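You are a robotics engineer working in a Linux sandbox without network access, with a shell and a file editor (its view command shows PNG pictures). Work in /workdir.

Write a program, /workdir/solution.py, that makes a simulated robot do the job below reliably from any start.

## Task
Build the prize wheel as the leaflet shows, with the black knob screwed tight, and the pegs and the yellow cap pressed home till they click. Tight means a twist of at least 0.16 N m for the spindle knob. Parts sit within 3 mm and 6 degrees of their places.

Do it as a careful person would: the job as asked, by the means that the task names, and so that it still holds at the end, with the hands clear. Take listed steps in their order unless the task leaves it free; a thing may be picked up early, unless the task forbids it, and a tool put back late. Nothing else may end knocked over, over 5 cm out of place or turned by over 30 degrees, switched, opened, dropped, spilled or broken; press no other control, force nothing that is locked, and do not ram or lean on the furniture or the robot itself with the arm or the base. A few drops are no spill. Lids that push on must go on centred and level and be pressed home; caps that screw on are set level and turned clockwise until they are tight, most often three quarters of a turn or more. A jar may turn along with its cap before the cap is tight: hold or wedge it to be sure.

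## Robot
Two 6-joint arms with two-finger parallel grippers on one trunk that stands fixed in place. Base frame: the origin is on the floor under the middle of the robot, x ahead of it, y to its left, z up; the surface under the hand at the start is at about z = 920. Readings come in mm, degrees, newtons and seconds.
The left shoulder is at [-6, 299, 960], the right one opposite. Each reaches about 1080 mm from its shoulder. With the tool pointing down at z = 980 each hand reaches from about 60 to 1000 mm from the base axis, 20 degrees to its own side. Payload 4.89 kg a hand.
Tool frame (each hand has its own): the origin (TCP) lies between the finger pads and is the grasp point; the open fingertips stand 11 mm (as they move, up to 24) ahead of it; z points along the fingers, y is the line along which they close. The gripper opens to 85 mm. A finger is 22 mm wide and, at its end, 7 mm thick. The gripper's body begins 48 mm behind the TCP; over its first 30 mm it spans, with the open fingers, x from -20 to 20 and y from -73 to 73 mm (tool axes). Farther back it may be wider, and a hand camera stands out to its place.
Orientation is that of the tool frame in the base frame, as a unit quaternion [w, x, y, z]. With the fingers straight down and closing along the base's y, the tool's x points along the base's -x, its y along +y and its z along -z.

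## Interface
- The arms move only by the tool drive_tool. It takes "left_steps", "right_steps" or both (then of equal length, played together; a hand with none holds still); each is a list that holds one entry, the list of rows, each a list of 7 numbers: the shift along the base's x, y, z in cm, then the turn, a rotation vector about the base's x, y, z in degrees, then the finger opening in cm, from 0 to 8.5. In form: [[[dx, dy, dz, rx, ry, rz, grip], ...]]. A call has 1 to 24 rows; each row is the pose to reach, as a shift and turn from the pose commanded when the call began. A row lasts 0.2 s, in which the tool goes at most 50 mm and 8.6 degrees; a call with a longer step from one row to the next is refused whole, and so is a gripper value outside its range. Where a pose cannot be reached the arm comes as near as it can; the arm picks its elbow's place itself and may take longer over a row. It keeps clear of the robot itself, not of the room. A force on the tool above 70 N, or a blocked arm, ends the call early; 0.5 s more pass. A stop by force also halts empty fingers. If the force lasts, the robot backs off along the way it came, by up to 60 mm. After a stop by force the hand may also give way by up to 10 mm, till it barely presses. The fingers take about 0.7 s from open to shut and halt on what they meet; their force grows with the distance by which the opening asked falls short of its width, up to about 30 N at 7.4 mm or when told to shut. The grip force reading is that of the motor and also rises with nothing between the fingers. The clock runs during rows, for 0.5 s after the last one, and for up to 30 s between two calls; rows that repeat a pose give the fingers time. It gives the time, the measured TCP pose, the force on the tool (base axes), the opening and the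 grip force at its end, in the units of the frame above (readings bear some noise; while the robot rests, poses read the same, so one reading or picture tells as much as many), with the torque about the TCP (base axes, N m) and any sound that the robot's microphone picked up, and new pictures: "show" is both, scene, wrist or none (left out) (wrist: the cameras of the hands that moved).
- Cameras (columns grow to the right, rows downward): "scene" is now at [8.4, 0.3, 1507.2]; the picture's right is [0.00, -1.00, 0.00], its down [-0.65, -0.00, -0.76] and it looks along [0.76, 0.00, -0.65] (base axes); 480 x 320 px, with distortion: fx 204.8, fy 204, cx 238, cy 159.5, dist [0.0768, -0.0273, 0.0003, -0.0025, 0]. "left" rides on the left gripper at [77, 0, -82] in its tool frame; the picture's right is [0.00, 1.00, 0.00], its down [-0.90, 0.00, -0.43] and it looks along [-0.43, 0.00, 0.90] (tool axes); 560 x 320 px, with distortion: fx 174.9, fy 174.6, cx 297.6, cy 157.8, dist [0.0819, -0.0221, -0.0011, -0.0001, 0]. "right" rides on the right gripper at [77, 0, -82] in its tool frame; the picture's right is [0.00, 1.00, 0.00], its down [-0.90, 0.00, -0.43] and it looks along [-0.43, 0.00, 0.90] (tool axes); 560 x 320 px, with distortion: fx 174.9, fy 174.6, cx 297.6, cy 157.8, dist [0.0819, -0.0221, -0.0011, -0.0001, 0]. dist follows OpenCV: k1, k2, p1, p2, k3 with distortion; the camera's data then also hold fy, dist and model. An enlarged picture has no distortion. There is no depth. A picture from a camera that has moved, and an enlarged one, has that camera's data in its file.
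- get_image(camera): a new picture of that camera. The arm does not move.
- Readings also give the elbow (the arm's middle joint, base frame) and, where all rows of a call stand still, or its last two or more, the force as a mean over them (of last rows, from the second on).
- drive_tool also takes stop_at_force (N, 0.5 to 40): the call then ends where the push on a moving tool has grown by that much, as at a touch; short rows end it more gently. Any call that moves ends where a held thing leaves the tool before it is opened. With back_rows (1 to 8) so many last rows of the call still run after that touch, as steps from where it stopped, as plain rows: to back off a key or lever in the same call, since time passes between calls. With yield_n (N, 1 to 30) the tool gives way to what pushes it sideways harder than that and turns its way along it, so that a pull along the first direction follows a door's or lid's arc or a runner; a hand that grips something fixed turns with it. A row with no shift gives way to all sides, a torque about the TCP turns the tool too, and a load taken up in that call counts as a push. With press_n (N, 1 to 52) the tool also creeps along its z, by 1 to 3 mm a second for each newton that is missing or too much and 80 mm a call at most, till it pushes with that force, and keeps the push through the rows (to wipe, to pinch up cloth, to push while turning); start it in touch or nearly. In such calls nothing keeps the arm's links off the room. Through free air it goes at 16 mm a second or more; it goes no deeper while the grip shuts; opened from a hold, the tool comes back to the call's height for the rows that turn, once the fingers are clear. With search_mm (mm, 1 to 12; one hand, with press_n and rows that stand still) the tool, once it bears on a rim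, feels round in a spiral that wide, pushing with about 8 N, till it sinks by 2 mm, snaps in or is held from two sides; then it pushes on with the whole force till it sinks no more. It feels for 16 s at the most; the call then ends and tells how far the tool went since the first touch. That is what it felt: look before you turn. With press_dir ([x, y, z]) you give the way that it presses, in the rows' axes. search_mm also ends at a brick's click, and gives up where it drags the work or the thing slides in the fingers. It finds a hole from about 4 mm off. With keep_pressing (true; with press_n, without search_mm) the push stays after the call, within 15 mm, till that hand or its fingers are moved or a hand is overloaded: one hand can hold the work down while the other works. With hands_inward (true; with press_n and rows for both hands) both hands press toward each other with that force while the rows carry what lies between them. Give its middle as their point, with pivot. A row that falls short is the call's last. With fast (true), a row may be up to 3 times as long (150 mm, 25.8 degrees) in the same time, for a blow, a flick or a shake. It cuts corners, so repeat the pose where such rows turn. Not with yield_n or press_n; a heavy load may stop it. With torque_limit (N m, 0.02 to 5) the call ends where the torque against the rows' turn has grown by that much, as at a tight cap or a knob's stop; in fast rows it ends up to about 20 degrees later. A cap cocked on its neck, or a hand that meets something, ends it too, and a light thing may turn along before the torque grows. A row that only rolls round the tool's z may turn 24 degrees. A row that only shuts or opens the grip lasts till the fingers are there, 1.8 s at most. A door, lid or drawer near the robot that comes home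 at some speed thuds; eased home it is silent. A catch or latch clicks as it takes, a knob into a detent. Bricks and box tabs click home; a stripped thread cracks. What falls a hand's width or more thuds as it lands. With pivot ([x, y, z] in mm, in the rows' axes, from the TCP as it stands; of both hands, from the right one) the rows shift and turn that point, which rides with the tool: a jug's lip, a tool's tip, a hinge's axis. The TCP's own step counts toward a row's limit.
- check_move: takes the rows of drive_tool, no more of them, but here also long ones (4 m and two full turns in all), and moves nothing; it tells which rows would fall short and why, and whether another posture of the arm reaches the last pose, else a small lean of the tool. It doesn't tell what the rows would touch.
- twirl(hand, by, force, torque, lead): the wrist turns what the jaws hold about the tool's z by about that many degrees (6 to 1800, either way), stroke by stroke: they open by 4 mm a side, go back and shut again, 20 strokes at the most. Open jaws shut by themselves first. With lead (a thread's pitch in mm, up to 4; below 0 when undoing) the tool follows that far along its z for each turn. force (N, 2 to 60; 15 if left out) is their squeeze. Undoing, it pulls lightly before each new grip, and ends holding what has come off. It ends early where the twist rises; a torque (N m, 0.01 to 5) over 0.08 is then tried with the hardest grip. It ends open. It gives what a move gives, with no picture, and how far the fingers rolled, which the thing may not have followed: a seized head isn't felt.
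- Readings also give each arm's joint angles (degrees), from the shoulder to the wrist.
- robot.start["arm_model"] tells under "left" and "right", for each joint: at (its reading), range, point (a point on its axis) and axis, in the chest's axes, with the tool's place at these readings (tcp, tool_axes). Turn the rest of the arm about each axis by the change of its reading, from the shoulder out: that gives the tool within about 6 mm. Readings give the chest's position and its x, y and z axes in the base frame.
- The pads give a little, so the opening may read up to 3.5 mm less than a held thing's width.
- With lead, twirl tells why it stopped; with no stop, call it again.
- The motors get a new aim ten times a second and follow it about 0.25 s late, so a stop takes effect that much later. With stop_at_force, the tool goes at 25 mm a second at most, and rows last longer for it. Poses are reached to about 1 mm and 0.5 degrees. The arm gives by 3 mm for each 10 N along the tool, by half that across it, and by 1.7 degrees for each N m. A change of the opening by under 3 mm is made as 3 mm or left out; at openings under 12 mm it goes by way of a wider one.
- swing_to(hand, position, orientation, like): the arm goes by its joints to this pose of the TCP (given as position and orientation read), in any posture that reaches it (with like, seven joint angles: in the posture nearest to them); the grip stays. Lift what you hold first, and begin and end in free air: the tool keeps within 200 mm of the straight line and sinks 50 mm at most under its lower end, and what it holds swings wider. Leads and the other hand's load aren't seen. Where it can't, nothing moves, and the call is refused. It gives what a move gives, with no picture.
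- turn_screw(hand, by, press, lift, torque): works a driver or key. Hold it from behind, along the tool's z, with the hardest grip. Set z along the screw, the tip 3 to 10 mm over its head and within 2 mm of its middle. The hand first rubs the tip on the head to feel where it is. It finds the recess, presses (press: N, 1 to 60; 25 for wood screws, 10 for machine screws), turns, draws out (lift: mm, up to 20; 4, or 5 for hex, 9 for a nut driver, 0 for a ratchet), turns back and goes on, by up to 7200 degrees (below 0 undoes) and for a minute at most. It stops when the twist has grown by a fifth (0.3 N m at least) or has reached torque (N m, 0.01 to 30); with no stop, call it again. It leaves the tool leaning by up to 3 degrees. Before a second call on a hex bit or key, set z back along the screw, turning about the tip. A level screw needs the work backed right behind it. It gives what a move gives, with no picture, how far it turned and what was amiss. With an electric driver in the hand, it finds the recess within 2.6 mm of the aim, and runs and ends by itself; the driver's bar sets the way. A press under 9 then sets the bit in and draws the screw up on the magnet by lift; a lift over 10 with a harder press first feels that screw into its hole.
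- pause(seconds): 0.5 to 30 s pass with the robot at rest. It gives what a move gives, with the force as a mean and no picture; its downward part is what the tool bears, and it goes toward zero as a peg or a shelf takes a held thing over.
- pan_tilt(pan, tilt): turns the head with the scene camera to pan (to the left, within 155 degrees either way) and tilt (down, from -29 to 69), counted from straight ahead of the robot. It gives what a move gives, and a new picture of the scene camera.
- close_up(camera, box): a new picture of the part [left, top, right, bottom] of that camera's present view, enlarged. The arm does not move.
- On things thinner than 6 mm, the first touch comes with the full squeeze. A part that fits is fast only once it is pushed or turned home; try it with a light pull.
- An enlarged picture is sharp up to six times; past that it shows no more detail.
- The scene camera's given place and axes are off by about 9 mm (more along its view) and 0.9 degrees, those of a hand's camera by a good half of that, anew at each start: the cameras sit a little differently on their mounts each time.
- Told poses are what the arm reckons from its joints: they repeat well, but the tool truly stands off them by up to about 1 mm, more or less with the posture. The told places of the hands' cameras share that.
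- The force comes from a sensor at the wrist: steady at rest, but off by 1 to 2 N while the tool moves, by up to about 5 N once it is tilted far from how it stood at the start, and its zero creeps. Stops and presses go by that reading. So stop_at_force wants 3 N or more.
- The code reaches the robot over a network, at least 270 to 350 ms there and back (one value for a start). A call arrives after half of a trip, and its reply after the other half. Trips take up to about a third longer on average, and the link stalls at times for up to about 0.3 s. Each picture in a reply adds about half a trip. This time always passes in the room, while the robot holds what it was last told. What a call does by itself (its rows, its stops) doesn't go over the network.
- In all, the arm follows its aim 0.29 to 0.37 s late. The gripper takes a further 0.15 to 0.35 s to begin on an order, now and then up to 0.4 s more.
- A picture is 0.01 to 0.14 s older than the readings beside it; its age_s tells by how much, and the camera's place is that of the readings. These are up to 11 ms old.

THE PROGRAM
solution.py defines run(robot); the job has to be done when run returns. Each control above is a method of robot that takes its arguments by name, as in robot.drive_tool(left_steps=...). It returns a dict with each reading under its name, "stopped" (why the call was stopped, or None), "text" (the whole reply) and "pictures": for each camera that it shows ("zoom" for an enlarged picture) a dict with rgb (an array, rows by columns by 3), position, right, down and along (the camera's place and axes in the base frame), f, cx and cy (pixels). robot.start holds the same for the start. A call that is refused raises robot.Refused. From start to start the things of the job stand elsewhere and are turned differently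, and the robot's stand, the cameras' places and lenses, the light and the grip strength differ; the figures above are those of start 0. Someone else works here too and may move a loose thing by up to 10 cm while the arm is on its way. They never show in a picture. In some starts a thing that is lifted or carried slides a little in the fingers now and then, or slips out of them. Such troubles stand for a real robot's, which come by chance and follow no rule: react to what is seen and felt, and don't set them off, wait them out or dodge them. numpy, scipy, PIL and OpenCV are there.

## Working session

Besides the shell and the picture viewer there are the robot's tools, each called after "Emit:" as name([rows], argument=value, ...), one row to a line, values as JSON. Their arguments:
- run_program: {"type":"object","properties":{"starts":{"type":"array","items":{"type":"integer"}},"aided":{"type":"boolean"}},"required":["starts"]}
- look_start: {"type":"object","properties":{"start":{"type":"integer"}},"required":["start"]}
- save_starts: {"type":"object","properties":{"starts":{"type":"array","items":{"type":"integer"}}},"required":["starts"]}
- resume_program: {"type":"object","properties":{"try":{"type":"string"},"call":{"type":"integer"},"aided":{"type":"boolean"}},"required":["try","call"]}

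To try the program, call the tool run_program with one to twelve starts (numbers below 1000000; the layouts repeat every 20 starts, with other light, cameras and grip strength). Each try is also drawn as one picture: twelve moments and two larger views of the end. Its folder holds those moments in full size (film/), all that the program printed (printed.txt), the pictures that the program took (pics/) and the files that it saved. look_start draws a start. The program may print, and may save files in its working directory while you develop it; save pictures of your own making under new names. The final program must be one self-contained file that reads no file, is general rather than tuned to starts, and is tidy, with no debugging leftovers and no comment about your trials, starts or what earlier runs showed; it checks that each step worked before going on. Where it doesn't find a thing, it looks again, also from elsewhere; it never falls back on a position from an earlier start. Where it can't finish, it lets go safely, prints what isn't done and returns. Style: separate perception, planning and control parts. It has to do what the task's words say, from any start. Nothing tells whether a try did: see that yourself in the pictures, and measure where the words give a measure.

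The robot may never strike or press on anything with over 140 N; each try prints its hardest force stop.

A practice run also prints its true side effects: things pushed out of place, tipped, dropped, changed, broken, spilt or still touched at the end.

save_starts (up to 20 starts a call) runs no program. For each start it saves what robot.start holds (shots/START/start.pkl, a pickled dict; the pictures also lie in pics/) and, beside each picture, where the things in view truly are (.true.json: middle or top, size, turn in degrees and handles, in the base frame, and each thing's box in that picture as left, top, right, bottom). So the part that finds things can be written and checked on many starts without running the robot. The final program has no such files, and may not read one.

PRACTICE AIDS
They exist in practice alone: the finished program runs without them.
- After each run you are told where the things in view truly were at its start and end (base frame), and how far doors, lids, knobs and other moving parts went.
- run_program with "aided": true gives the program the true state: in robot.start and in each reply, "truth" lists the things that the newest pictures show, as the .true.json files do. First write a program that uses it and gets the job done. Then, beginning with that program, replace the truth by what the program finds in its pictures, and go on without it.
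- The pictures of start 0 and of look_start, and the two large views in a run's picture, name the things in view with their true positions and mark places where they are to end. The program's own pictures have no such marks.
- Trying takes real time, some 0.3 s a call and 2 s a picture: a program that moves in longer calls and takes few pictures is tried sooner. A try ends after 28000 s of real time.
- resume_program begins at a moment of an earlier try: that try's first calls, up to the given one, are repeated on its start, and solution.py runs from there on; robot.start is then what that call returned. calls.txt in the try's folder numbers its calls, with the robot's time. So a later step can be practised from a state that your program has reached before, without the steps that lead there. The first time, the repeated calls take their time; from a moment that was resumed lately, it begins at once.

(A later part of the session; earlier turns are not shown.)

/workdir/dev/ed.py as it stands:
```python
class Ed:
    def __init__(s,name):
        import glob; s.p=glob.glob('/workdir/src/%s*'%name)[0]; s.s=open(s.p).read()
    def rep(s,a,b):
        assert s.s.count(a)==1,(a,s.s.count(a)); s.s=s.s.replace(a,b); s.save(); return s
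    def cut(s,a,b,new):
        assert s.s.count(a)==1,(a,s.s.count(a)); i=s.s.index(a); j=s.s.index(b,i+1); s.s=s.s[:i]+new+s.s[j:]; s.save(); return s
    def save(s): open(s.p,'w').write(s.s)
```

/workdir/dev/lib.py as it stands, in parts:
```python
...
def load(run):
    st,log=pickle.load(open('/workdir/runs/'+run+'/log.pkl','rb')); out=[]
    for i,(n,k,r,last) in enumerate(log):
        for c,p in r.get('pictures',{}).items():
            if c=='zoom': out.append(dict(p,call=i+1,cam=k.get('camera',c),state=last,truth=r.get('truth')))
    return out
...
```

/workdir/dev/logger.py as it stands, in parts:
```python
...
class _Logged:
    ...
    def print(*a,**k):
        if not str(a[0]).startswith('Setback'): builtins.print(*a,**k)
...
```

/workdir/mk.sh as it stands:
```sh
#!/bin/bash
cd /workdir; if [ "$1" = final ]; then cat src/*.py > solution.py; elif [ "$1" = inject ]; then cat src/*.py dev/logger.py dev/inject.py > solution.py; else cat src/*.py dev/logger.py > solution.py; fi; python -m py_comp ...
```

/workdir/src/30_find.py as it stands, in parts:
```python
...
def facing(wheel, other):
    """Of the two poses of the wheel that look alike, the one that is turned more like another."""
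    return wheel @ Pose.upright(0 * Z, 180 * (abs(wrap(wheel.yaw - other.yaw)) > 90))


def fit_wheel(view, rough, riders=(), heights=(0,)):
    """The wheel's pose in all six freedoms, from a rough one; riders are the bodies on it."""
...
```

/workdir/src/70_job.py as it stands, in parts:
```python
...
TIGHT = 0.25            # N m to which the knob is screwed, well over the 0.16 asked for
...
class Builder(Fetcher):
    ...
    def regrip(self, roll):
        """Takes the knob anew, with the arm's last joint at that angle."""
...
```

```bash
cd /workdir; python - <<'E'
import json,glob,pickle,numpy as np
for s in range(20):
    fs=glob.glob(f'shots/{s}/**/*scene*.true.json',recursive=True)
    if not fs: print(s,'none'); continue
    T=json.load(open(fs[0]))
    T=T if isinstance(T,list) else T.get('things',T)
    print(s,[(t['name'],t.get('turn'),t.get('centre') or t.get('middle')) for t in T if 'wheel' in t['name'] or 'plinth' in t['name']])
for s in (100,101,103,107):
    S=pickle.load(open(f'runs/025_start{s}/snaps.pkl','rb'))
    for sn in S[:9]:
        w=[t for t in sn['loose']+sn['built'] if t[0]=='wheel']
        print(s,sn['what'],sn['call'],[round(np.degrees(np.arctan2(t[2][1,0],t[2][0,0]))) for t in w],end=' | ')
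    print()
E
sed -n 1,60p src/30_find.py; grep -n "def plan_spin" -A32 src/55_plan.py;  grep -n "def seat_pose" -A16 src/55_plan.py
```

```text
0 [('painted wheel', None, [658.0, 157.0, 954.0]), ('wheel peg', None, [593.0, -208.0, 956.0]), ('wheel peg', None, [593.0, -258.0, 956.0]), ('wheel peg', None, [593.0, -308.0, 956.0]), ('wheel peg', None, [648.0, -208.0, 956.0]), ('wheel peg', None, [648.0, -258.0, 956.0]), ('wheel peg', None, [648.0, -308.0, 956.0])]
1 [('painted wheel', None, [608.0, 207.0, 954.0]), ('wheel peg', None, [543.0, -158.0, 956.0]), ('wheel peg', None, [543.0, -208.0, 956.0]), ('wheel peg', None, [543.0, -258.0, 956.0]), ('wheel peg', None, [598.0, -158.0, 956.0]), ('wheel peg', None, [598.0, -208.0, 956.0]), ('wheel peg', None, [598.0, -258.0, 956.0]), ('wheel plinth', None, [622.0, 2.0, 980.0])]
2 [('painted wheel', None, [658.0, 307.0, 954.0]), ('wheel peg', None, [593.0, -58.0, 956.0]), ('wheel peg', None, [593.0, -108.0, 956.0]), ('wheel peg', None, [593.0, -158.0, 956.0]), ('wheel peg', None, [648.0, -58.0, 956.0]), ('wheel peg', None, [648.0, -108.0, 956.0]), ('wheel peg', None, [648.0, -158.0, 956.0]), ('wheel plinth', None, [672.0, 102.0, 980.0]), ('prize wheel board', None, [718.0, 102.0, 939.0])]
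3 [('painted wheel', None, [608.0, 307.0, 954.0]), ('wheel peg', None, [543.0, -58.0, 956.0]), ('wheel peg', None, [543.0, -108.0, 956.0]), ('wheel peg', None, [543.0, -158.0, 956.0]), ('wheel peg', None, [598.0, -58.0, 956.0]), ('wheel peg', None, [598.0, -108.0, 956.0]), ('wheel peg', None, [598.0, -158.0, 956.0]), ('wheel plinth', None, [622.0, 102.0, 980.0]), ('prize wheel board', None, [668.0, 102.0, 939.0])]
4 [('painted wheel', None, [658.0, 157.0, 954.0]), ('wheel peg', None, [593.0, -208.0, 956.0]), ('wheel peg', None, [593.0, -258.0, 956.0]), ('wheel peg', None, [593.0, -308.0, 956.0]), ('wheel peg', None, [648.0, -208.0, 956.0]), ('wheel peg', None, [648.0, -258.0, 956.0]), ('wheel peg', None, [648.0, -308.0, 956.0]), ('wheel plinth', None, [672.0, -48.0, 980.0]), ('prize wheel board', None, [718.0, -48.0, 939.0])]
5 [('painted wheel', None, [608.0, 257.0, 954.0]), ('wheel peg', None, [543.0, -108.0, 956.0]), ('wheel peg', None, [543.0, -158.0, 956.0]), ('wheel peg', None, [543.0, -208.0, 956.0]), ('wheel peg', None, [598.0, -108.0, 956.0]), ('wheel peg', None, [598.0, -158.0, 956.0]), ('wheel peg', None, [598.0, -208.0, 956.0]), ('wheel plinth', None, [622.0, 52.0, 980.0]), ('prize wheel board', None, [668.0, 52.0, 939.0])]
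6 [('painted wheel', None, [708.0, 307.0, 954.0]), ('wheel peg', None, [643.0, -58.0, 956.0]), ('wheel peg', None, [643.0, -108.0, 956.0]), ('wheel peg', None, [643.0, -158.0, 956.0]), ('wheel peg', None, [698.0, -58.0, 956.0]), ('wheel peg', None, [698.0, -108.0, 956.0]), ('wheel peg', None, [698.0, -158.0, 956.0]), ('wheel plinth', None, [722.0, 102.0, 980.0])]
7 [('painted wheel', None, [658.0, 257.0, 954.0]), ('wheel peg', None, [593.0, -108.0, 956.0]), ('wheel peg', None, [593.0, -158.0, 956.0]), ('wheel peg', None, [593.0, -208.0, 956.0]), ('wheel peg', None, [648.0, -108.0, 956.0]), ('wheel peg', None, [648.0, -158.0, 956.0]), ('wheel peg', None, [648.0, -208.0, 956.0]), ('wheel plinth', None, [672.0, 52.0, 980.0]), ('prize wheel board', None, [718.0, 52.0, 939.0])]
8 [('painted wheel', None, [608.0, 257.0, 954.0]), ('wheel peg', None, [543.0, -108.0, 956.0]), ('wheel peg', None, [543.0, -158.0, 956.0]), ('wheel peg', None, [543.0, -208.0, 956.0]), ('wheel peg', None, [598.0, -108.0, 956.0]), ('wheel peg', None, [598.0, -158.0, 956.0]), ('wheel peg', None, [598.0, -208.0, 956.0]), ('wheel plinth', None, [622.0, 52.0, 980.0]), ('prize wheel board', None, [668.0, 52.0, 939.0])]
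9 [('painted wheel', None, [658.0, 207.0, 954.0]), ('wheel peg', None, [593.0, -158.0, 956.0]), ('wheel peg', None, [593.0, -208.0, 956.0]), ('wheel peg', None, [593.0, -258.0, 956.0]), ('wheel peg', None, [648.0, -158.0, 956.0]), ('wheel peg', None, [648.0, -208.0, 956.0]), ('wheel peg', None, [648.0, -258.0, 956.0]), ('wheel plinth', None, [672.0, 2.0, 980.0]), ('prize wheel board', None, [718.0, 2.0, 939.0])]
10 [('painted wheel', None, [708.0, 157.0, 954.0]), ('wheel peg', None, [643.0, -208.0, 956.0]), ('wheel peg', None, [643.0, -258.0, 956.0]), ('wheel peg', None, [643.0, -308.0, 956.0]), ('wheel peg', None, [698.0, -208.0, 956.0]), ('wheel peg', None, [698.0, -258.0, 956.0]), ('wheel peg', None, [698.0, -308.0, 956.0])]
11 [('painted wheel', None, [608.0, 357.0, 954.0]), ('wheel peg', None, [543.0, -8.0, 956.0]), ('wheel peg', None, [543.0, -58.0, 956.0]), ('wheel peg', None, [543.0, -108.0, 956.0]), ('wheel peg', None, [598.0, -8.0, 956.0]), ('wheel peg', None, [598.0, -58.0, 956.0]), ('wheel peg', None, [598.0, -108.0, 956.0]), ('wheel plinth', None, [622.0, 152.0, 980.0]), ('prize wheel board', None, [668.0, 152.0, 939.0])]
12 [('painted wheel', None, [708.0, 257.0, 954.0]), ('wheel peg', None, [643.0, -108.0, 956.0]), ('wheel peg', None, [643.0, -158.0, 956.0]), ('wheel peg', None, [643.0, -208.0, 956.0]), ('wheel peg', None, [698.0, -108.0, 956.0]), ('wheel peg', None, [698.0, -158.0, 956.0]), ('wheel peg', None, [698.0, -208.0, 956.0])]
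13 [('painted wheel', None, [708.0, 257.0, 954.0]), ('wheel peg', None, [643.0, -108.0, 956.0]), ('wheel peg', None, [643.0, -158.0, 956.0]), ('wheel peg', None, [643.0, -208.0, 956.0]), ('wheel peg', None, [698.0, -108.0, 956.0]), ('wheel peg', None, [698.0, -158.0, 956.0]), ('wheel peg', None, [698.0, -208.0, 956.0]), ('wheel plinth', None, [722.0, 52.0, 980.0]), ('prize wheel board', None, [768.0, 52.0, 939.0])]
14 [('painted wheel', None, [658.0, 357.0, 954.0]), ('wheel peg', None, [593.0, -8.0, 956.0]), ('wheel peg', None, [593.0, -58.0, 956.0]), ('wheel peg', None, [593.0, -108.0, 956.0]), ('wheel peg', None, [648.0, -8.0, 956.0]), ('wheel peg', None, [648.0, -58.0, 956.0]), ('wheel peg', None, [648.0, -108.0, 956.0]), ('wheel plinth', None, [672.0, 152.0, 980.0]), ('prize wheel board', None, [718.0, 152.0, 939.0])]
15 [('painted wheel', None, [708.0, 307.0, 954.0]), ('wheel peg', None, [643.0, -58.0, 956.0]), ('wheel peg', None, [643.0, -108.0, 956.0]), ('wheel peg', None, [643.0, -158.0, 956.0]), ('wheel peg', None, [698.0, -58.0, 956.0]), ('wheel peg', None, [698.0, -108.0, 956.0]), ('wheel peg', None, [698.0, -158.0, 956.0])]
16 [('painted wheel', None, [608.0, 257.0, 954.0]), ('wheel peg', None, [543.0, -108.0, 956.0]), ('wheel peg', None, [543.0, -158.0, 956.0]), ('wheel peg', None, [543.0, -208.0, 956.0]), ('wheel peg', None, [598.0, -108.0, 956.0]), ('wheel peg', None, [598.0, -158.0, 956.0]), ('wheel peg', None, [598.0, -208.0, 956.0]), ('wheel plinth', None, [622.0, 52.0, 980.0]), ('prize wheel board', None, [668.0, 52.0, 939.0])]
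17 [('painted wheel', None, [658.0, 307.0, 954.0]), ('wheel peg', None, [593.0, -58.0, 956.0]), ('wheel peg', None, [593.0, -108.0, 956.0]), ('wheel peg', None, [593.0, -158.0, 956.0]), ('wheel peg', None, [648.0, -58.0, 956.0]), ('wheel peg', None, [648.0, -108.0, 956.0]), ('wheel peg', None, [648.0, -158.0, 956.0]), ('wheel plinth', None, [672.0, 102.0, 980.0]), ('prize wheel board', None, [718.0, 102.0, 939.0])]
18 [('painted wheel', None, [608.0, 357.0, 954.0]), ('wheel peg', None, [543.0, -8.0, 956.0]), ('wheel peg', None, [543.0, -58.0, 956.0]), ('wheel peg', None, [543.0, -108.0, 956.0]), ('wheel peg', None, [598.0, -8.0, 956.0]), ('wheel peg', None, [598.0, -58.0, 956.0]), ('wheel peg', None, [598.0, -108.0, 956.0]), ('wheel plinth', None, [622.0, 152.0, 980.0]), ('prize wheel board', None, [668.0, 152.0, 939.0])]
19 [('painted wheel', None, [608.0, 257.0, 954.0]), ('wheel peg', None, [543.0, -108.0, 956.0]), ('wheel peg', None, [543.0, -158.0, 956.0]), ('wheel peg', None, [543.0, -208.0, 956.0]), ('wheel peg', None, [598.0, -108.0, 956.0]), ('wheel peg', None, [598.0, -158.0, 956.0]), ('wheel peg', None, [598.0, -208.0, 956.0]), ('wheel plinth', None, [622.0, 52.0, 980.0])]
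100 notice 18 [0] | 100 notice 20 [0] | 100 measure 20 [0] | 100 notice 35 [0] | 100 measure 35 [0] | 100 notice 50 [8] | 100 measure 50 [8] | 100 notice 76 [8] | 100 measure 76 [8] | 
101 notice 31 [-180] | 101 notice 36 [-180] | 101 measure 36 [-180] | 101 notice 51 [-180] | 101 measure 51 [180] | 101 notice 73 [3] | 101 measure 73 [3] | 101 notice 91 [3] | 101 notice 93 [3] | 
103 notice 31 [180] | 103 notice 36 [180] | 103 notice 38 [180] | 103 measure 38 [180] | 103 notice 53 [180] | 103 measure 53 [180] | 103 notice 70 [0] | 103 measure 70 [0] | 103 notice 85 [0] | 
107 notice 31 [180] | 107 notice 36 [-180] | 107 notice 38 [180] | 107 measure 38 [180] | 107 notice 53 [180] | 107 measure 53 [-180] | 107 notice 71 [8] | 107 measure 71 [8] | 107 notice 89 [8] | 


# Colours as ranges of log(R/G), log(B/G) and log(G), counted from those of the wooden board.
COLOURS = {"red": ((0.42, -0.05, -9), (9, 0.8, 9)),
           "green": ((-9, -0.7, -9), (-0.45, 0.3, 9)),
           "blue": ((-9, 0.58, -9), (-0.36, 9, 9)),
           "yellow": ((-0.3, -9, -9), (0.5, -0.33, 9)),
           "black": ((-0.36, 0.16, -9), (-0.06, 0.58, -0.35)),
           "dark": ((-0.36, -0.1, -9), (0.1, 0.58, -0.65)),
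           "grey": ((-0.36, 0.14, -0.5), (-0.06, 0.58, 9)),
           "wood": ((-0.13, -0.25, -0.7), (0.2, 0.16, 9))}
SECTORS = ("yellow", "red", "blue") * 2
SECTOR_FACES = [Block([(0, 0)] + [76 * turn((60 * k + by) * Z)[:2, 0] for by in range(-30, 31, 10)],
                      9, 10) for k in range(6)]


def colour_masks(rgb, region):
    logs = np.log(cv2.GaussianBlur(rgb.astype(np.float32), (0, 0), 0.8) + 6)
    tones = np.stack([logs[..., 0] - logs[..., 1], logs[..., 2] - logs[..., 1], logs[..., 1]], -1)
    woody = region & (cv2.inRange(tones, (0.08, -0.6, 4.2), (0.42, -0.2, 9.0)) > 0)
    tones -= np.median(tones[woody], 0) if woody.mean() > 0.015 else np.float32([0.22, -0.35, 4.9])
    return {name: cv2.inRange(tones, np.float32(low), np.float32(high)) & region
            for name, (low, high) in COLOURS.items()}


def silhouette(view, bodies):
    mask = np.zeros(view.rgb.shape[:2], np.uint8)
    for shape, pose in bodies:
        for solid in shape.solids:
            points = pose.place(solid.hull)
            pixels = view.project(points[view.camera.local(points)[:, 2] > 5])
            if len(pixels) > 2:
                cv2.fillConvexPoly(mask, cv2.convexHull(np.int32(pixels * 4)), 1, shift=2)
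    return mask


def blobs(mask, least):
    """The pixels of each patch of a mask, with its holes filled."""
    mask = cv2.morphologyEx(mask, cv2.MORPH_OPEN, np.ones((3, 3), np.uint8))
    for contour in cv2.findContours(mask, cv2.RETR_EXTERNAL, cv2.CHAIN_APPROX_SIMPLE)[0]:
        if cv2.contourArea(contour) >= least:
            yield cv2.findNonZero(cv2.fillPoly(np.zeros_like(mask), [contour], 1))[:, 0]


def colour_share(view, colour, shape, pose, blockers=()):
    """How much of what can be seen of a shape has that colour."""
    seen = silhouette(view, [(shape, pose)]) > silhouette(view, [*blockers, *view.hand])
    return float(view.colours[colour][seen].mean()) if seen.sum() > 20 else 0.0


def level_rectangle(view, pixels, height):
    """The smallest rectangle round pixels of a level face: pose (x along it), length and width."""
    centre, size, angle = cv2.minAreaRect(np.float32(view.on_level(pixels, height)[:, :2]))
    return Pose.upright([*centre, height], angle + 90 * (size[1] > size[0])), max(size), min(size)


def sector_share(view, pose):
    """How much of the wheel's colour pattern shows at that pose."""
    angles, radii = np.meshgrid(np.radians(np.arange(2.5, 360, 5)), (30, 38, 62, 72))
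    points = np.stack([radii * np.cos(angles), radii * np.sin(angles), 10 + 0 * radii], -1)
141:def plan_spin(world, step, reach, held):
142-    """How to turn the held part against its carrier, so that the hand can seat it: cost, spin."""
143-    kind, bodies = step.kind, world.obstacles()
144-    hands = {spin: seat_pose(world, step, spin) @ held.inverse()
145-             for spin in np.arange(0, 360, kind.period or 15)}
146-    rise = max(step.depth + 0.6 * PEEK_RISE, world.ceiling() - seat_pose(world, step).p[2])
147-    return cheapest([(strain(reach, hand, rise), spin) for spin, hand in hands.items()],
148-                    lambda spin: crowding(hands[spin], kind.width + 10, bodies))
149-
150-
151-def yaws(kind):
152-    return np.arange(0, 360, kind.flats or 15)
153-
154-
155-def direct_grips(thing):
156-    """Grips for a standing part, with their costs."""
157-    tilts = (0,) if thing.kind is KNOB else range(-30, 31, 10)
158-    return [(0.12 * abs(tilt), Grip(yaw, tilt, direct=True))
159-            for yaw, tilt in product(yaws(thing.kind), tilts) if thing.stands]
160-
161-
162-def from_above(thing, grips):
163-    """Those of the grips in which the hand comes from above, with their costs."""
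164-    found = []
165-    for grip in grips:
166-        R = grip.rotation(thing)
167-        slant, steepness = np.degrees(np.arcsin(np.clip([abs(R[2, 1]), -R[2, 2]], -1, 1)))
168-        if slant < 25 and steepness > 28:
169-            off_plumb = np.array([90 - steepness, rest_tilt(grip.tilt)])
170-            askew = slant + abs(grip.shift) + grip.endwise * abs(wrap(grip.yaw, 180))
171-            found.append((0.2 * askew + off_plumb @ off_plumb / 900, grip))
172-    return found
173-
136:def seat_pose(world, step, spin=0.0):
137-    carrier = world.part(step.carrier).pose
138-    return Pose.upright(carrier.place(step.seat), carrier.yaw + spin)
139-
140-
141-def plan_spin(world, step, reach, held):
142-    """How to turn the held part against its carrier, so that the hand can seat it: cost, spin."""
143-    kind, bodies = step.kind, world.obstacles()
144-    hands = {spin: seat_pose(world, step, spin) @ held.inverse()
145-             for spin in np.arange(0, 360, kind.period or 15)}
146-    rise = max(step.depth + 0.6 * PEEK_RISE, world.ceiling() - seat_pose(world, step).p[2])
147-    return cheapest([(strain(reach, hand, rise), spin) for spin, hand in hands.items()],
148-                    lambda spin: crowding(hands[spin], kind.width + 10, bodies))
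149-
150-
151-def yaws(kind):
152-    return np.arange(0, 360, kind.flats or 15)
```

```bash
cd /workdir/dev; python - <<'E'
from ed import Ed
Ed('70').rep("""            pose = fit_wheel(view, rough, heights=range(-10, 41, 8)).pose
""","""            pose = fit_wheel(view, facing(rough, wheel.pose), heights=range(-10, 41, 8)).pose
""")
E
grep -n "facing" ../src/70_job.py; cd ..; sed -n 120,130p runs/025_start108/calls.txt | cut -c1-200
cat > solution.py <<'E'
def run(robot):
    r=robot.start
    print(r['left_moment'], r['left_grip_width'], r['left_grip_force'])
    def roll(a):
        r=robot.drive_tool(left_steps=[[[0,0,0,0,0,a,0]]*4])
        return r
    import numpy as np
    from scipy.spatial.transform import Rotation as R
    def yaw(r):
        w,x,y,z=r['left_orientation']; M=R.from_quat([x,y,z,w]).as_matrix(); return round(float(np.degrees(np.arctan2(M[1,0],M[0,0]))),1)
    print('start',yaw(r))
    for i in range(5):
        r=roll(1.0); print('back',yaw(r),r['left_moment'][2],r['stopped'])
    for i in range(26):
        r=roll(-1.0); print('cw',yaw(r),r['left_moment'][2],r['stopped'],r.get('heard'))
        if r['left_moment'][2]<-0.45: break
E
```

```text
171:        world.loose[0].pose = facing(world.loose[0].pose, match.pose)
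186:            pose = fit_wheel(view, facing(rough, wheel.pose), heights=range(-10, 41, 8)).pose
572:            thing.pose = facing(thing.pose, carrier.pose)
120 294.9 s drive_tool
121 297.5 s drive_tool
122 300.8 s drive_tool
123 302.4 s drive_tool
124 304.4 s drive_tool
125 306.0 s drive_tool
126 307.5 s drive_tool
127 308.8 s drive_tool
128 310.4 s drive_tool
129 312.1 s drive_tool
130 312.5 s close_up
```

Emit:
resume_program(try="025_start108", call=127)

```text
start 108: the program ran to its end; ended at 368 s after 31 calls; force stops 0; side effects: wheel knob is still touched; picture: runs/026_start108/film.png
truly, at the start (base frame, mm): brass bearing middle [778.0, 222.0, 950.0], turned -90.0 degrees; painted wheel middle [608.0, 257.0, 954.0], turned -90.0 degrees; hub plate middle [778.0, 302.0, 952.0], turned -90.0 degrees; pointer post middle [758.0, -108.0, 980.0], turned -90.0 degrees; pointer arrow middle [754.0, -188.0, 953.0], turned -90.0 degrees; wheel peg middle [543.0, -108.0, 956.0], turned -90.0 degrees; wheel peg middle [543.0, -158.0, 956.0], turned -90.0 degrees; wheel peg middle [543.0, -208.0, 956.0], turned -90.0 degrees; wheel peg middle [598.0, -108.0, 956.0], turned -90.0 degrees; wheel peg middle [598.0, -158.0, 956.0], turned -90.0 degrees; wheel peg middle [598.0, -208.0, 956.0], turned -90.0 degrees; spindle knob middle [673.0, -113.0, 951.0], turned -90.0 degrees; pointer cap middle [673.0, -193.0, 948.0], turned -90.0 degrees; wheel plinth middle [622.0, 52.0, 980.0], turned -90.0 degrees
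truly, at the end (base frame, mm): brass bearing middle [593.0, 53.0, 962.0], turned -120.0 degrees; painted wheel middle [592.0, 53.0, 986.0], turned -83.0 degrees; hub plate middle [592.0, 52.0, 1004.0], turned -120.0 degrees; pointer post middle [758.0, -108.0, 980.0], turned -90.0 degrees; pointer arrow middle [754.0, -188.0, 953.0], turned -90.0 degrees; wheel peg middle [543.0, -108.0, 956.0], turned -90.0 degrees; wheel peg middle [543.0, -158.0, 956.0], turned -90.0 degrees; wheel peg middle [543.0, -208.0, 956.0], turned -90.0 degrees; wheel peg middle [598.0, -108.0, 956.0], turned -90.0 degrees; wheel peg middle [598.0, -158.0, 956.0], turned -90.0 degrees; wheel peg middle [598.0, -208.0, 956.0], turned -90.0 degrees; spindle knob middle [593.0, 52.0, 1021.0], turned -91.0 degrees; pointer cap middle [673.0, -193.0, 948.0], turned -90.0 degrees; wheel plinth middle [622.0, 52.0, 980.0], turned -90.0 degrees; prize wheel board middle [668.0, 52.0, 939.0], turned -90.0 degrees; prize wheel leaflet middle [946.0, 50.0, 1053.0], turned -90.0 degrees
[0.0, 0.1, -0.14] 31.2 39.3
start -163.3
back -162.1 -0.09 None
back -161.2 -0.08 None
back -160.3 -0.08 None
back -159.3 -0.17 None
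back -158.4 -0.29 None
cw -158.4 0.17 None None
cw -159.0 0.58 None None
cw -160.2 0.48 None None
cw -161.0 0.48 None None
cw -162.1 0.53 None None
cw -162.9 0.57 None None
cw -164.0 0.58 None None
cw -164.9 0.6 None None
cw -166.1 0.6 None None
cw -166.9 0.6 None None
cw -167.9 0.6 None None
cw -168.9 0.6 None None
cw -169.9 0.58 None None
cw -170.9 0.58 None None
cw -172.1 0.47 None None
cw -173.1 0.54 None None
cw -174.0 0.52 None None
cw -175.2 0.5 None None
cw -175.9 0.45 None None
cw -177.3 0.43 None None
cw -178.3 0.41 None None
cw -179.3 0.31 None None
cw 179.8 0.37 None None
cw 178.8 0.36 None None
cw 177.8 0.31 None None
cw 176.8 0.3 None None
```

```bash
cd /workdir; cat > solution.py <<'E'
import numpy as np
from scipy.spatial.transform import Rotation as R
def run(robot):
    def yaw(r):
        w,x,y,z=r['left_orientation']; M=R.from_quat([x,y,z,w]).as_matrix(); return round(float(np.degrees(np.arctan2(M[1,0],M[0,0]))),1)
    def say(tag,r):
        T={t['name']:t for t in r.get('truth') or []}
        k=T.get('spindle knob',{}); p=T.get('wheel plinth',{}); w=T.get('painted wheel',{})
        print(tag,yaw(r),'Mz',r['left_moment'][2],'w',r['left_grip_width'],'knob',{a:b for a,b in k.items() if a not in('name','box','size','handles')} if tag=='first' else k.get('turn_deg',k.get('turned',k.get('yaw'))),(r['stopped'] or '')[-30:],r.get('heard') or '')
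        return k
    def roll(a,n=2,**o):
        m=max(int(np.ceil(abs(a)/23)),1)
        rows=[[0,0,0.125*a*(i+1)/m/360,0,0,a*(i+1)/m,0] for i in range(m)]
        return robot.drive_tool(left_steps=[rows+[rows[-1]]*(n-1)],show='wrist',**o)
    k=say('first',roll(-160))
    key=[a for a in k if 'turn' in a or 'yaw' in a]
    print(key)
    def say(tag,r):
        T={t['name']:t for t in r.get('truth') or []}
        print(tag,yaw(r),'Mz',r['left_moment'][2],'w',r['left_grip_width'],[T.get(n,{}).get(key[0]) for n in('spindle knob','wheel plinth','painted wheel')],(r['stopped'] or '')[-30:],r.get('heard') or '')
    for i in range(12):
        r=roll(-8); say('cw8',r)
        if r['left_moment'][2]>0.04: break
    n=0
    for i in range(30):
        r=roll(-3); say('cw',r)
        n+=r['left_moment'][2]>0.25
        if n>4: break
    for i in range(14):
        r=roll(3); say('back',r)
E
```

```text
(no output)
```

Emit:
resume_program(try="025_start108", call=121, aided=true)

```text
start 108: the program ran to its end; ended at 344 s after 27 calls; force stops 0; side effects: wheel knob is still touched; picture: runs/027_start108/film.png
truly, at the start (base frame, mm): brass bearing middle [778.0, 222.0, 950.0], turned -90.0 degrees; painted wheel middle [608.0, 257.0, 954.0], turned -90.0 degrees; hub plate middle [778.0, 302.0, 952.0], turned -90.0 degrees; pointer post middle [758.0, -108.0, 980.0], turned -90.0 degrees; pointer arrow middle [754.0, -188.0, 953.0], turned -90.0 degrees; wheel peg middle [543.0, -108.0, 956.0], turned -90.0 degrees; wheel peg middle [543.0, -158.0, 956.0], turned -90.0 degrees; wheel peg middle [543.0, -208.0, 956.0], turned -90.0 degrees; wheel peg middle [598.0, -108.0, 956.0], turned -90.0 degrees; wheel peg middle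 [598.0, -158.0, 956.0], turned -90.0 degrees; wheel peg middle [598.0, -208.0, 956.0], turned -90.0 degrees; spindle knob middle [673.0, -113.0, 951.0], turned -90.0 degrees; pointer cap middle [673.0, -193.0, 948.0], turned -90.0 degrees; wheel plinth middle [622.0, 52.0, 980.0], turned -90.0 degrees
truly, at the end (base frame, mm): painted wheel middle [592.0, 52.0, 986.0], turned -83.0 degrees; hub plate middle [592.0, 52.0, 1004.0], turned -120.0 degrees; pointer post middle [758.0, -108.0, 980.0], turned -90.0 degrees; pointer arrow middle [754.0, -188.0, 953.0], turned -90.0 degrees; wheel peg middle [543.0, -108.0, 956.0], turned -90.0 degrees; wheel peg middle [543.0, -158.0, 956.0], turned -90.0 degrees; wheel peg middle [543.0, -208.0, 956.0], turned -90.0 degrees; wheel peg middle [598.0, -108.0, 956.0], turned -90.0 degrees; wheel peg middle [598.0, -158.0, 956.0], turned -90.0 degrees; wheel peg middle [598.0, -208.0, 956.0], turned -90.0 degrees; spindle knob middle [593.0, 52.0, 1021.0], turned -64.0 degrees; pointer cap middle [673.0, -193.0, 948.0], turned -90.0 degrees; wheel plinth middle [622.0, 52.0, 980.0], turned -90.0 degrees; prize wheel board middle [668.0, 52.0, 939.0], turned -90.0 degrees; prize wheel leaflet middle [946.0, 50.0, 1053.0], turned -90.0 degrees; dinner bun middle [791.0, -440.0, 944.0]
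first 157.9 Mz 0.01 w 31.5 knob {'centre': [593.0, 52.0, 1021.0], 'yaw': -32.0, 'tilt': 0, 'foot_top_z': [1009.0, 1032.0]}  
['yaw']
cw8 150.1 Mz 0.02 w 31.5 [-40.0, -90.0, -83.0]  
cw8 142.0 Mz 0.02 w 31.5 [-48.0, -90.0, -83.0]  
cw8 133.9 Mz 0.03 w 31.5 [-56.0, -90.0, -83.0]  
cw8 126.0 Mz 0.04 w 31.5 [-64.0, -90.0, -83.0]  
cw8 118.2 Mz 0.15 w 31.2 [-72.0, -90.0, -83.0]  
cw 115.5 Mz 0.18 w 31.2 [-75.0, -90.0, -83.0]  
cw 112.4 Mz 0.22 w 31.2 [-78.0, -90.0, -83.0]  
cw 109.6 Mz 0.26 w 31.2 [-81.0, -90.0, -83.0]  
cw 106.5 Mz 0.29 w 31.2 [-84.0, -90.0, -83.0]  
cw 103.3 Mz 0.29 w 31.2 [-87.0, -90.0, -83.0]  
cw 100.5 Mz 0.29 w 31.2 [-90.0, -90.0, -83.0]  
cw 97.9 Mz 0.56 w 31.5 [-91.0, -90.0, -83.0]  
back 99.5 Mz -0.17 w 31.5 [-90.0, -90.0, -83.0]  
back 102.6 Mz -0.12 w 31.2 [-90.0, -90.0, -83.0]  
back 105.7 Mz -0.15 w 31.2 [-90.0, -90.0, -83.0]  
back 108.6 Mz -0.11 w 31.2 [-90.0, -90.0, -83.0]  
back 111.4 Mz -0.28 w 31.2 [-90.0, -90.0, -83.0]  
back 114.6 Mz -0.29 w 31.2 [-87.0, -90.0, -83.0]  
back 117.6 Mz -0.3 w 30.8 [-84.0, -90.0, -83.0]  
back 120.2 Mz -0.26 w 30.8 [-82.0, -90.0, -83.0]  
back 123.4 Mz -0.21 w 30.8 [-79.0, -90.0, -83.0]  
back 126.8 Mz -0.17 w 30.8 [-76.0, -90.0, -83.0]  
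back 129.6 Mz -0.17 w 30.8 [-73.0, -90.0, -83.0]  
back 132.6 Mz -0.12 w 30.8 [-70.0, -90.0, -83.0]  
back 135.7 Mz -0.11 w 30.8 [-67.0, -90.0, -83.0]  
back 138.8 Mz -0.09 w 30.8 [-64.0, -90.0, -83.0]
```

```bash
cd /workdir/dev; python - <<'E'
import glob,pickle
out=[]
for d in sorted(glob.glob('/workdir/runs/0[12]*')):
    try: st,log,notes=pickle.load(open(d+'/log2.pkl','rb'))
    except Exception as e: continue
    k=None
    for n,kw,r,last in log:
        for t in r.get('truth') or []:
            if t['name']=='spindle knob': k=t
    if k and k['centre'][2]>1000: out.append('%s:%d'%(d.split('/')[-1].replace('_start','/'),k['yaw']))
print(*out)
from ed import Ed
Ed('60').rep('return float(self.rest_moment - self.reply[self.side + "_moment"][2])','return float(self.reply[self.side + "_moment"][2] - self.rest_moment)')
Ed('70').rep('''        """Twists the knob slowly; returns whether it bears a twist that counts as tight."""
        arm = self.arm
        self.regrip(40)
        for _ in range(2):
            missing = TIGHT - arm.twist
            if missing > 0.02:
                stopped = arm.roll(-30, row=2.0, torque_limit=max(missing, 0.1))
                if "torque" not in str(stopped):
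                    return False
        return True
''','''        """Turns the knob on bit by bit; returns whether it bears a twist that counts as tight.

        A stop by torque won't do for this: the hand swings back after it and eases the knob.
        """
        self.regrip(40)
        for _ in range(14):
            self.arm.roll(-5)
            if self.arm.twist > TIGHT:
                return True
        return False
''')
Ed('60').rep('def roll(self, angle, rise=0.0, row=23.0, **options):','def roll(self, angle, rise=0.0, **options):')
Ed('60').rep('count = max(int(np.ceil(abs(angle) / row)), 1)','count = max(int(np.ceil(abs(angle) / 23)), 1)')
E
cd ..; grep -n "twist" src/*.py; ./mk.sh
```

```text
013/3:-55 013/6:-68 017/3:-69 017/6:-75 017/7:-104 017/9:-70 018/21:-68 018/22:-69 018/24:-68 018/25:-91 018/32:-72 018/33:-72 018/35:-68 022/13:-75 022/17:-68 022/18:144 022/23:-70 022/26:-75 022/27:-70 023/40:150 023/41:-4 023/42:-64 023/43:170 023/44:-76 023/45:-89 024/46:-75 024/47:-60 024/48:2 024/49:-68 024/50:-66 024/51:-82
src/20_fit.py:97:    twist = (sample(smooth, pixels + blur * along) - sample(smooth, pixels - blur * along))
src/20_fit.py:98:    strength = np.maximum(np.linalg.norm(slope, axis=-1) - np.linalg.norm(twist, axis=-1), 0)
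src/60_arm.py:78:    def twist(self):
src/70_job.py:520:        """Turns the knob on bit by bit; returns whether it bears a twist that counts as tight.
src/70_job.py:527:            if self.arm.twist > TIGHT:
2472 solution.py
```

```bash
cd /workdir/dev; cat > knob.py <<'E'
"""knob.py runprefix...: true knob angle over a run, and the roll calls"""
import glob,pickle,sys,numpy as np
from scipy.spatial.transform import Rotation as R
for d in sorted(sum((glob.glob('/workdir/runs/%s*'%a) for a in sys.argv[1:]),[])):
    try: st,log,notes=pickle.load(open(d+'/log2.pkl','rb'))
    except Exception as e: continue
    L=[l for l in open(d+'/trace.txt') if 'tighten/roll' in l]
    seq=[];prev=None
    for i,(n,kw,r,last) in enumerate(log):
        for t in r.get('truth') or []:
            if t['name']=='spindle knob':
                c=(int(t['yaw']),int(t['centre'][2]))
                if c!=prev: seq.append('%d:%d@%d'%(i+1,*c)); prev=c
    print(d.split('/')[-1],*seq,'| tighten',*['%s:%s'%(l.split()[0],l.split('Mz ')[1].split()[0]) for l in L])
E
python knob.py 018 022 023 024
```

```text
018_start20 1:-90@951 | tighten
018_start21 1:-90@951 84:-90@975 85:-75@1072 87:-75@1036 88:-76@1028 90:134@1028 94:-166@1027 98:-105@1025 102:-45@1024 106:15@1023 110:75@1022 114:136@1021 118:-58@1021 122:-67@1021 123:-68@1021 | tighten 120:0.01 122:-0.15 123:-0.26
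018_start22 1:-90@951 69:-90@952 70:-90@976 71:-76@1072 73:-76@1036 74:-76@1028 76:135@1028 80:-165@1027 84:-105@1025 88:-45@1024 92:15@1023 96:75@1022 100:136@1021 104:-65@1021 108:-69@1021 | tighten 106:0.0 108:-0.2 109:-0.25
018_start24 1:-90@951 81:-90@975 82:-75@1076 84:-75@1036 85:-75@1028 87:145@1028 91:-155@1027 95:-95@1026 99:-35@1024 103:26@1023 107:86@1022 111:146@1021 115:-53@1021 116:-51@1021 119:-67@1021 120:-68@1021 | tighten 117:0.0 119:-0.2 120:-0.27
018_start25 1:-90@951 69:-91@952 70:-91@975 71:-91@1076 73:-91@1035 74:-92@1028 76:128@1028 80:-172@1027 84:-112@1026 88:-52@1024 92:8@1023 96:68@1022 100:129@1021 103:128@1021 104:-88@1021 108:-90@1021 109:-91@1021 114:-96@1038 115:-96@1069 116:-96@1070 117:-94@1037 118:-94@1036 120:-92@1029 121:-95@1039 122:-97@1063 124:-94@1031 125:-94@1030 127:-90@1027 128:-93@1035 129:-94@1060 131:-93@1038 132:-92@1034 134:-91@1027 135:-92@1038 136:-92@1056 138:-91@1037 141:-91@1026 | tighten 106:-0.04 108:-0.22 109:-0.19 110:-0.21 111:-0.17 112:-0.21 113:-0.2
018_start28 1:-90@951 | tighten
018_start30 1:-90@951 | tighten
018_start31 1:-90@951 | tighten
018_start32 1:-90@951 81:-94@976 82:-79@1077 84:-79@1035 85:-79@1028 87:131@1028 91:-169@1027 95:-109@1025 99:-49@1024 103:11@1023 104:10@1023 107:70@1022 111:130@1021 115:-65@1021 116:-64@1021 119:-71@1021 120:-72@1021 | tighten 117:-0.02 119:-0.16 120:-0.29
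018_start33 1:-90@951 83:-90@975 84:-75@1073 86:-75@1036 87:-77@1028 89:133@1028 93:-167@1027 97:-107@1025 101:-47@1024 105:13@1023 106:12@1023 109:72@1022 113:133@1021 117:-71@1021 121:-72@1021 | tighten 119:0.02 121:-0.29
018_start34 1:-90@951 | tighten
018_start35 1:-90@951 109:-90@952 110:-90@976 111:-75@1076 113:-75@1035 114:-76@1028 116:138@1028 120:-162@1027 124:-102@1025 128:-42@1024 132:18@1023 136:78@1022 137:79@1022 140:139@1021 144:-58@1021 148:-68@1021 | tighten 146:0.01 148:-0.24
022_start13 1:-90@951 98:-90@976 99:-75@1077 101:-75@1036 102:-75@1028 104:134@1028 108:-166@1027 112:-106@1025 116:-45@1024 120:15@1023 124:75@1022 128:135@1021 132:-73@1021 133:-74@1021 137:-75@1021 | tighten 136:-0.29
022_start17 1:-90@951 83:-90@975 84:-75@1072 86:-75@1036 87:-75@1028 89:140@1028 93:-160@1027 97:-100@1026 101:-39@1024 105:20@1023 108:21@1023 109:82@1022 113:141@1021 117:-58@1021 118:-56@1021 121:-67@1021 122:-68@1021 | tighten 121:-0.19 122:-0.28
022_start18 1:-90@951 87:-91@952 88:-91@975 89:-77@1081 91:-77@1036 92:-77@1029 94:138@1029 95:138@1028 97:137@1028 98:-163@1027 99:-164@1027 102:-103@1026 106:-43@1025 110:16@1024 114:76@1023 118:137@1022 119:136@1022 122:-165@1021 126:156@1021 127:157@1021 130:145@1021 131:144@1021 | tighten 130:-0.12 131:-0.29
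022_start23 1:-90@951 87:-90@952 88:-90@975 89:-75@1076 91:-75@1035 92:-76@1028 94:134@1028 98:-167@1027 102:-107@1025 106:-47@1024 110:12@1023 114:72@1022 118:133@1021 122:-58@1021 123:-57@1021 126:-68@1021 127:-70@1021 | tighten 126:-0.1 127:-0.31
022_start26 1:-90@951 94:-90@976 95:-75@1076 97:-75@1036 98:-75@1028 100:137@1028 104:-163@1027 108:-103@1025 112:-42@1024 116:18@1023 120:78@1022 124:138@1021 128:-74@1021 132:-75@1021 | tighten 132:-0.2 133:-0.22
022_start27 1:-90@951 90:-90@952 91:-90@975 92:-75@1073 94:-75@1036 95:-76@1028 97:135@1028 101:-166@1027 105:-105@1025 109:-45@1024 113:15@1023 117:75@1022 121:136@1021 125:-55@1021 126:-54@1021 129:-68@1021 130:-70@1021 | tighten 129:-0.1 130:-0.31
023_start40 1:-90@951 109:-90@976 110:-75@1073 112:-75@1035 113:-75@1033 114:-75@1029 115:145@1029 116:144@1028 119:-156@1027 123:-95@1026 124:-96@1026 127:-36@1025 131:24@1024 135:85@1023 139:144@1022 143:-156@1021 147:157@1021 148:159@1021 151:151@1021 152:150@1021 | tighten 151:-0.2 152:-0.31
023_start41 1:-90@951 181:-90@952 182:-90@976 183:-136@955 184:-138@955 212:-138@956 213:-138@980 215:-49@970 216:-49@956 217:-53@955 268:-59@956 269:-58@956 270:-58@978 272:-79@968 273:-80@952 274:-80@951 281:-80@952 282:-80@975 283:-61@993 300:-61@1018 301:-4@1072 303:-4@1036 304:-4@1032 306:-3@1028 307:-148@1028 311:-87@1027 312:-88@1027 315:-28@1026 319:38@1024 323:97@1023 327:157@1022 331:-137@1021 335:8@1021 339:-4@1021 | tighten 339:-0.12 340:-0.14 341:-0.14 342:-0.16 343:-0.15
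023_start42 1:-90@951 172:-90@952 173:-90@976 174:-95@951 190:-95@952 191:-95@975 192:-68@1080 193:-68@1081 194:-68@1036 195:-70@1028 197:141@1028 201:-159@1027 205:-99@1025 209:-39@1024 213:21@1023 217:81@1022 221:141@1021 225:-53@1021 229:-64@1021 | tighten 229:-0.31
023_start43 1:-90@951 127:-90@952 128:-91@976 129:60@993 146:60@1017 148:88@971 149:89@956 150:94@955 151:93@955 206:98@980 208:-177@964 209:-177@952 210:-177@951 217:-177@952 218:-177@975 219:168@1077 221:168@1035 222:169@1028 224:19@1028 228:79@1027 232:139@1025 236:-162@1024 240:-101@1023 244:-42@1022 248:18@1021 252:-166@1021 256:170@1021 | tighten 256:-0.19
023_start44 1:-90@951 214:-90@952 215:-90@976 216:-90@951 232:-90@952 233:-90@976 234:-82@1076 236:-82@1036 237:-82@1032 239:-83@1028 240:135@1028 244:-165@1027 248:-105@1026 251:-104@1026 252:-44@1024 256:15@1023 259:16@1023 260:76@1022 264:136@1021 268:-64@1021 269:-60@1021 272:-75@1021 273:-76@1021 | tighten 272:-0.12 273:-0.3
023_start45 1:-90@951 105:-91@952 106:-91@975 107:-94@1028 121:126@1028 125:-174@1027 129:-114@1026 133:-54@1024 137:6@1023 138:5@1023 141:65@1022 145:126@1021 149:-75@1021 150:-74@1021 153:-88@1021 154:-89@1021 | tighten 153:-0.14 154:-0.31
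024_start46 1:-90@951 121:-90@952 122:-90@975 123:-75@1076 125:-75@1036 126:-76@1028 128:137@1028 132:-163@1027 133:-164@1027 135:-163@1027 136:-103@1025 140:-42@1024 141:-43@1024 144:17@1023 148:77@1022 152:137@1021 156:-74@1021 157:-73@1021 160:-75@1021 | tighten 160:-0.15 161:-0.16
024_start47 1:-90@951 132:-90@952 133:-90@976 134:-89@951 150:-89@952 151:-89@975 152:-70@1077 154:-70@1035 155:-70@1028 157:142@1028 160:141@1028 161:-159@1027 165:-98@1025 169:-39@1024 173:21@1023 177:82@1022 181:141@1021 185:-46@1021 186:-45@1021 189:-59@1021 190:-60@1021 | tighten 189:-0.17 190:-0.23
024_start48 1:-90@951 83:-90@952 84:-90@976 85:-83@951 102:-83@976 103:-6@1073 105:-6@1035 106:-5@1028 108:-150@1028 112:-90@1027 116:-31@1026 120:29@1024 124:89@1023 128:148@1022 132:-152@1021 135:-151@1021 136:14@1021 137:15@1021 140:2@1021 | tighten 140:-0.25
024_start49 1:-90@951 220:-90@952 221:-90@975 222:-75@1073 224:-75@1035 225:-75@1033 227:-76@1028 228:132@1028 232:-168@1027 236:-107@1025 240:-47@1024 244:13@1023 245:12@1023 248:72@1022 252:132@1021 256:-67@1021 260:-68@1021 | tighten 260:-0.28
024_start50 1:-90@951 102:-90@976 103:-75@1076 104:-75@1077 105:-75@1035 106:-75@1028 108:143@1028 112:-157@1027 116:-97@1026 120:-38@1024 124:23@1023 128:83@1022 129:82@1022 132:142@1021 133:141@1021 136:-56@1021 137:-55@1021 140:-65@1021 175:-66@1021 | tighten 140:-0.07 141:-0.24
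024_start51 1:-90@951 143:-90@976 144:-90@1076 146:-90@1036 147:-90@1033 149:-90@1028 150:131@1028 154:-169@1027 158:-110@1026 162:-50@1024 166:11@1023 170:70@1022 174:130@1021 178:-76@1021 179:-75@1021 182:-81@1021 183:-82@1021 | tighten 182:-0.17 183:-0.24
```

Emit:
run_program(starts=[121,123,127], aided=true)

```text
start 121: the program ran to its end; ended at 591 s after 291 calls; force stops 0; side effects: none; picture: runs/028_start121/film.png
truly, at the start (base frame, mm): brass bearing middle [778.0, 172.0, 950.0], turned -90.0 degrees; painted wheel middle [608.0, 207.0, 954.0], turned -90.0 degrees; hub plate middle [778.0, 252.0, 952.0], turned -90.0 degrees; pointer post middle [758.0, -158.0, 980.0], turned -90.0 degrees; pointer arrow middle [754.0, -238.0, 953.0], turned -90.0 degrees; wheel peg middle [543.0, -158.0, 956.0], turned -90.0 degrees; wheel peg middle [543.0, -208.0, 956.0], turned -90.0 degrees; wheel peg middle [543.0, -258.0, 956.0], turned -90.0 degrees; wheel peg middle [598.0, -158.0, 956.0], turned -90.0 degrees; wheel peg middle [598.0, -208.0, 956.0], turned -90.0 degrees; wheel peg middle [598.0, -258.0, 956.0], turned -90.0 degrees; spindle knob middle [673.0, -163.0, 951.0], turned -90.0 degrees; pointer cap middle [673.0, -243.0, 948.0], turned -90.0 degrees; wheel plinth middle [622.0, 2.0, 980.0], turned -90.0 degrees; dinner bun middle [790.0, -395.0, 942.0]; prize wheel board middle [668.0, 2.0, 939.0], turned -90.0 degrees
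truly, at the end (base frame, mm): brass bearing middle [593.0, 2.0, 962.0], turned -103.0 degrees; painted wheel middle [593.0, 2.0, 986.0], turned -90.0 degrees; hub plate middle [593.0, 2.0, 1004.0], turned -120.0 degrees; pointer post middle [695.0, 2.0, 992.0], turned -90.0 degrees; pointer arrow middle [676.0, 2.0, 1016.0], turned -90.0 degrees; wheel peg middle [592.0, 70.0, 989.0], turned -60.0 degrees; wheel peg middle [534.0, 36.0, 989.0], turned -89.0 degrees; wheel peg middle [652.0, -31.0, 989.0], turned -75.0 degrees; wheel peg middle [651.0, 36.0, 989.0], turned -73.0 degrees; wheel peg middle [534.0, -32.0, 989.0], turned -74.0 degrees; wheel peg middle [593.0, -66.0, 989.0], turned -89.0 degrees; spindle knob middle [593.0, 2.0, 1021.0], turned -74.0 degrees; pointer cap middle [695.0, 2.0, 1031.0], turned -90.0 degrees; wooden spoon middle [555.0, 643.0, 926.0], turned 86.0 degrees; pie plate middle [660.0, 670.0, 932.0], turned 90.0 degrees; measuring cup middle [639.0, 430.0, 950.0], turned 110.0 degrees
The prize wheel is built.
t 591.2

start 123: the program ran to its end; ended at 625 s after 301 calls; force stops 0; side effects: none; picture: runs/028_start123/film.png
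truly, at the start (base frame, mm): brass bearing middle [778.0, 272.0, 950.0], turned -90.0 degrees; painted wheel middle [608.0, 307.0, 954.0], turned -90.0 degrees; hub plate middle [778.0, 352.0, 952.0], turned -90.0 degrees; pointer post middle [758.0, -58.0, 980.0], turned -90.0 degrees; pointer arrow middle [754.0, -138.0, 953.0], turned -90.0 degrees; wheel peg middle [543.0, -58.0, 956.0], turned -90.0 degrees; wheel peg middle [543.0, -108.0, 956.0], turned -90.0 degrees; wheel peg middle [543.0, -158.0, 956.0], turned -90.0 degrees; wheel peg middle [598.0, -58.0, 956.0], turned -90.0 degrees; wheel peg middle [598.0, -108.0, 956.0], turned -90.0 degrees; wheel peg middle [598.0, -158.0, 956.0], turned -90.0 degrees; spindle knob middle [673.0, -63.0, 951.0], turned -90.0 degrees; pointer cap middle [673.0, -143.0, 948.0], turned -90.0 degrees; wheel plinth middle [622.0, 102.0, 980.0], turned -90.0 degrees; prize wheel board middle [668.0, 102.0, 939.0], turned -90.0 degrees
truly, at the end (base frame, mm): brass bearing middle [593.0, 102.0, 962.0], turned -106.0 degrees; painted wheel middle [593.0, 102.0, 986.0], turned -90.0 degrees; hub plate middle [593.0, 102.0, 1004.0], turned -113.0 degrees; pointer arrow middle [676.0, 102.0, 1016.0], turned -90.0 degrees; wheel peg middle [593.0, 170.0, 989.0], turned -59.0 degrees; wheel peg middle [534.0, 68.0, 989.0], turned -73.0 degrees; wheel peg middle [652.0, 68.0, 989.0], turned -61.0 degrees; wheel peg middle [652.0, 136.0, 989.0], turned -65.0 degrees; wheel peg middle [534.0, 136.0, 989.0], turned -75.0 degrees; wheel peg middle [593.0, 34.0, 989.0], turned -103.0 degrees; spindle knob middle [593.0, 102.0, 1021.0], turned -71.0 degrees; pointer cap middle [695.0, 102.0, 1031.0], turned -105.0 degrees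; measuring cup middle [639.0, 530.0, 950.0], turned 110.0 degrees; wooden spoon middle [555.0, 743.0, 926.0], turned 86.0 degrees; pie plate middle [660.0, 770.0, 932.0], turned 90.0 degrees; soup bowl middle [795.0, 510.0, 947.0], turned 90.0 degrees
The prize wheel is built.
t 625.0

start 127: the program ran to its end; ended at 646 s after 299 calls; force stops 0; side effects: none; picture: runs/028_start127/film.png
truly, at the start (base frame, mm): brass bearing middle [828.0, 222.0, 950.0], turned -90.0 degrees; painted wheel middle [658.0, 257.0, 954.0], turned -90.0 degrees; hub plate middle [828.0, 302.0, 952.0], turned -90.0 degrees; pointer post middle [808.0, -108.0, 980.0], turned -90.0 degrees; pointer arrow middle [804.0, -188.0, 953.0], turned -90.0 degrees; wheel peg middle [593.0, -108.0, 956.0], turned -90.0 degrees; wheel peg middle [593.0, -158.0, 956.0], turned -90.0 degrees; wheel peg middle [593.0, -208.0, 956.0], turned -90.0 degrees; wheel peg middle [648.0, -108.0, 956.0], turned -90.0 degrees; wheel peg middle [648.0, -158.0, 956.0], turned -90.0 degrees; wheel peg middle [648.0, -208.0, 956.0], turned -90.0 degrees; spindle knob middle [723.0, -113.0, 951.0], turned -90.0 degrees; pointer cap middle [723.0, -193.0, 948.0], turned -90.0 degrees; wheel plinth middle [672.0, 52.0, 980.0], turned -90.0 degrees; prize wheel board middle [718.0, 52.0, 939.0], turned -90.0 degrees
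truly, at the end (base frame, mm): brass bearing middle [643.0, 52.0, 962.0], turned -107.0 degrees; painted wheel middle [642.0, 53.0, 986.0], turned -90.0 degrees; hub plate middle [642.0, 53.0, 1004.0], turned -113.0 degrees; pointer post middle [745.0, 53.0, 992.0], turned -90.0 degrees; pointer arrow middle [725.0, 53.0, 1016.0], turned -90.0 degrees; wheel peg middle [642.0, 121.0, 989.0], turned -60.0 degrees; wheel peg middle [584.0, 18.0, 989.0], turned -74.0 degrees; wheel peg middle [702.0, 19.0, 989.0], turned -90.0 degrees; wheel peg middle [701.0, 87.0, 989.0], turned -82.0 degrees; wheel peg middle [584.0, 86.0, 989.0], turned -89.0 degrees; wheel peg middle [643.0, -15.0, 989.0], turned -45.0 degrees; spindle knob middle [643.0, 52.0, 1021.0], turned -66.0 degrees; pointer cap middle [744.0, 53.0, 1031.0], turned -75.0 degrees; wooden spoon middle [605.0, 693.0, 926.0], turned 86.0 degrees; measuring cup middle [689.0, 480.0, 950.0], turned 110.0 degrees; pie plate middle [710.0, 720.0, 932.0], turned 90.0 degrees
The prize wheel is built.
t 646.0
```

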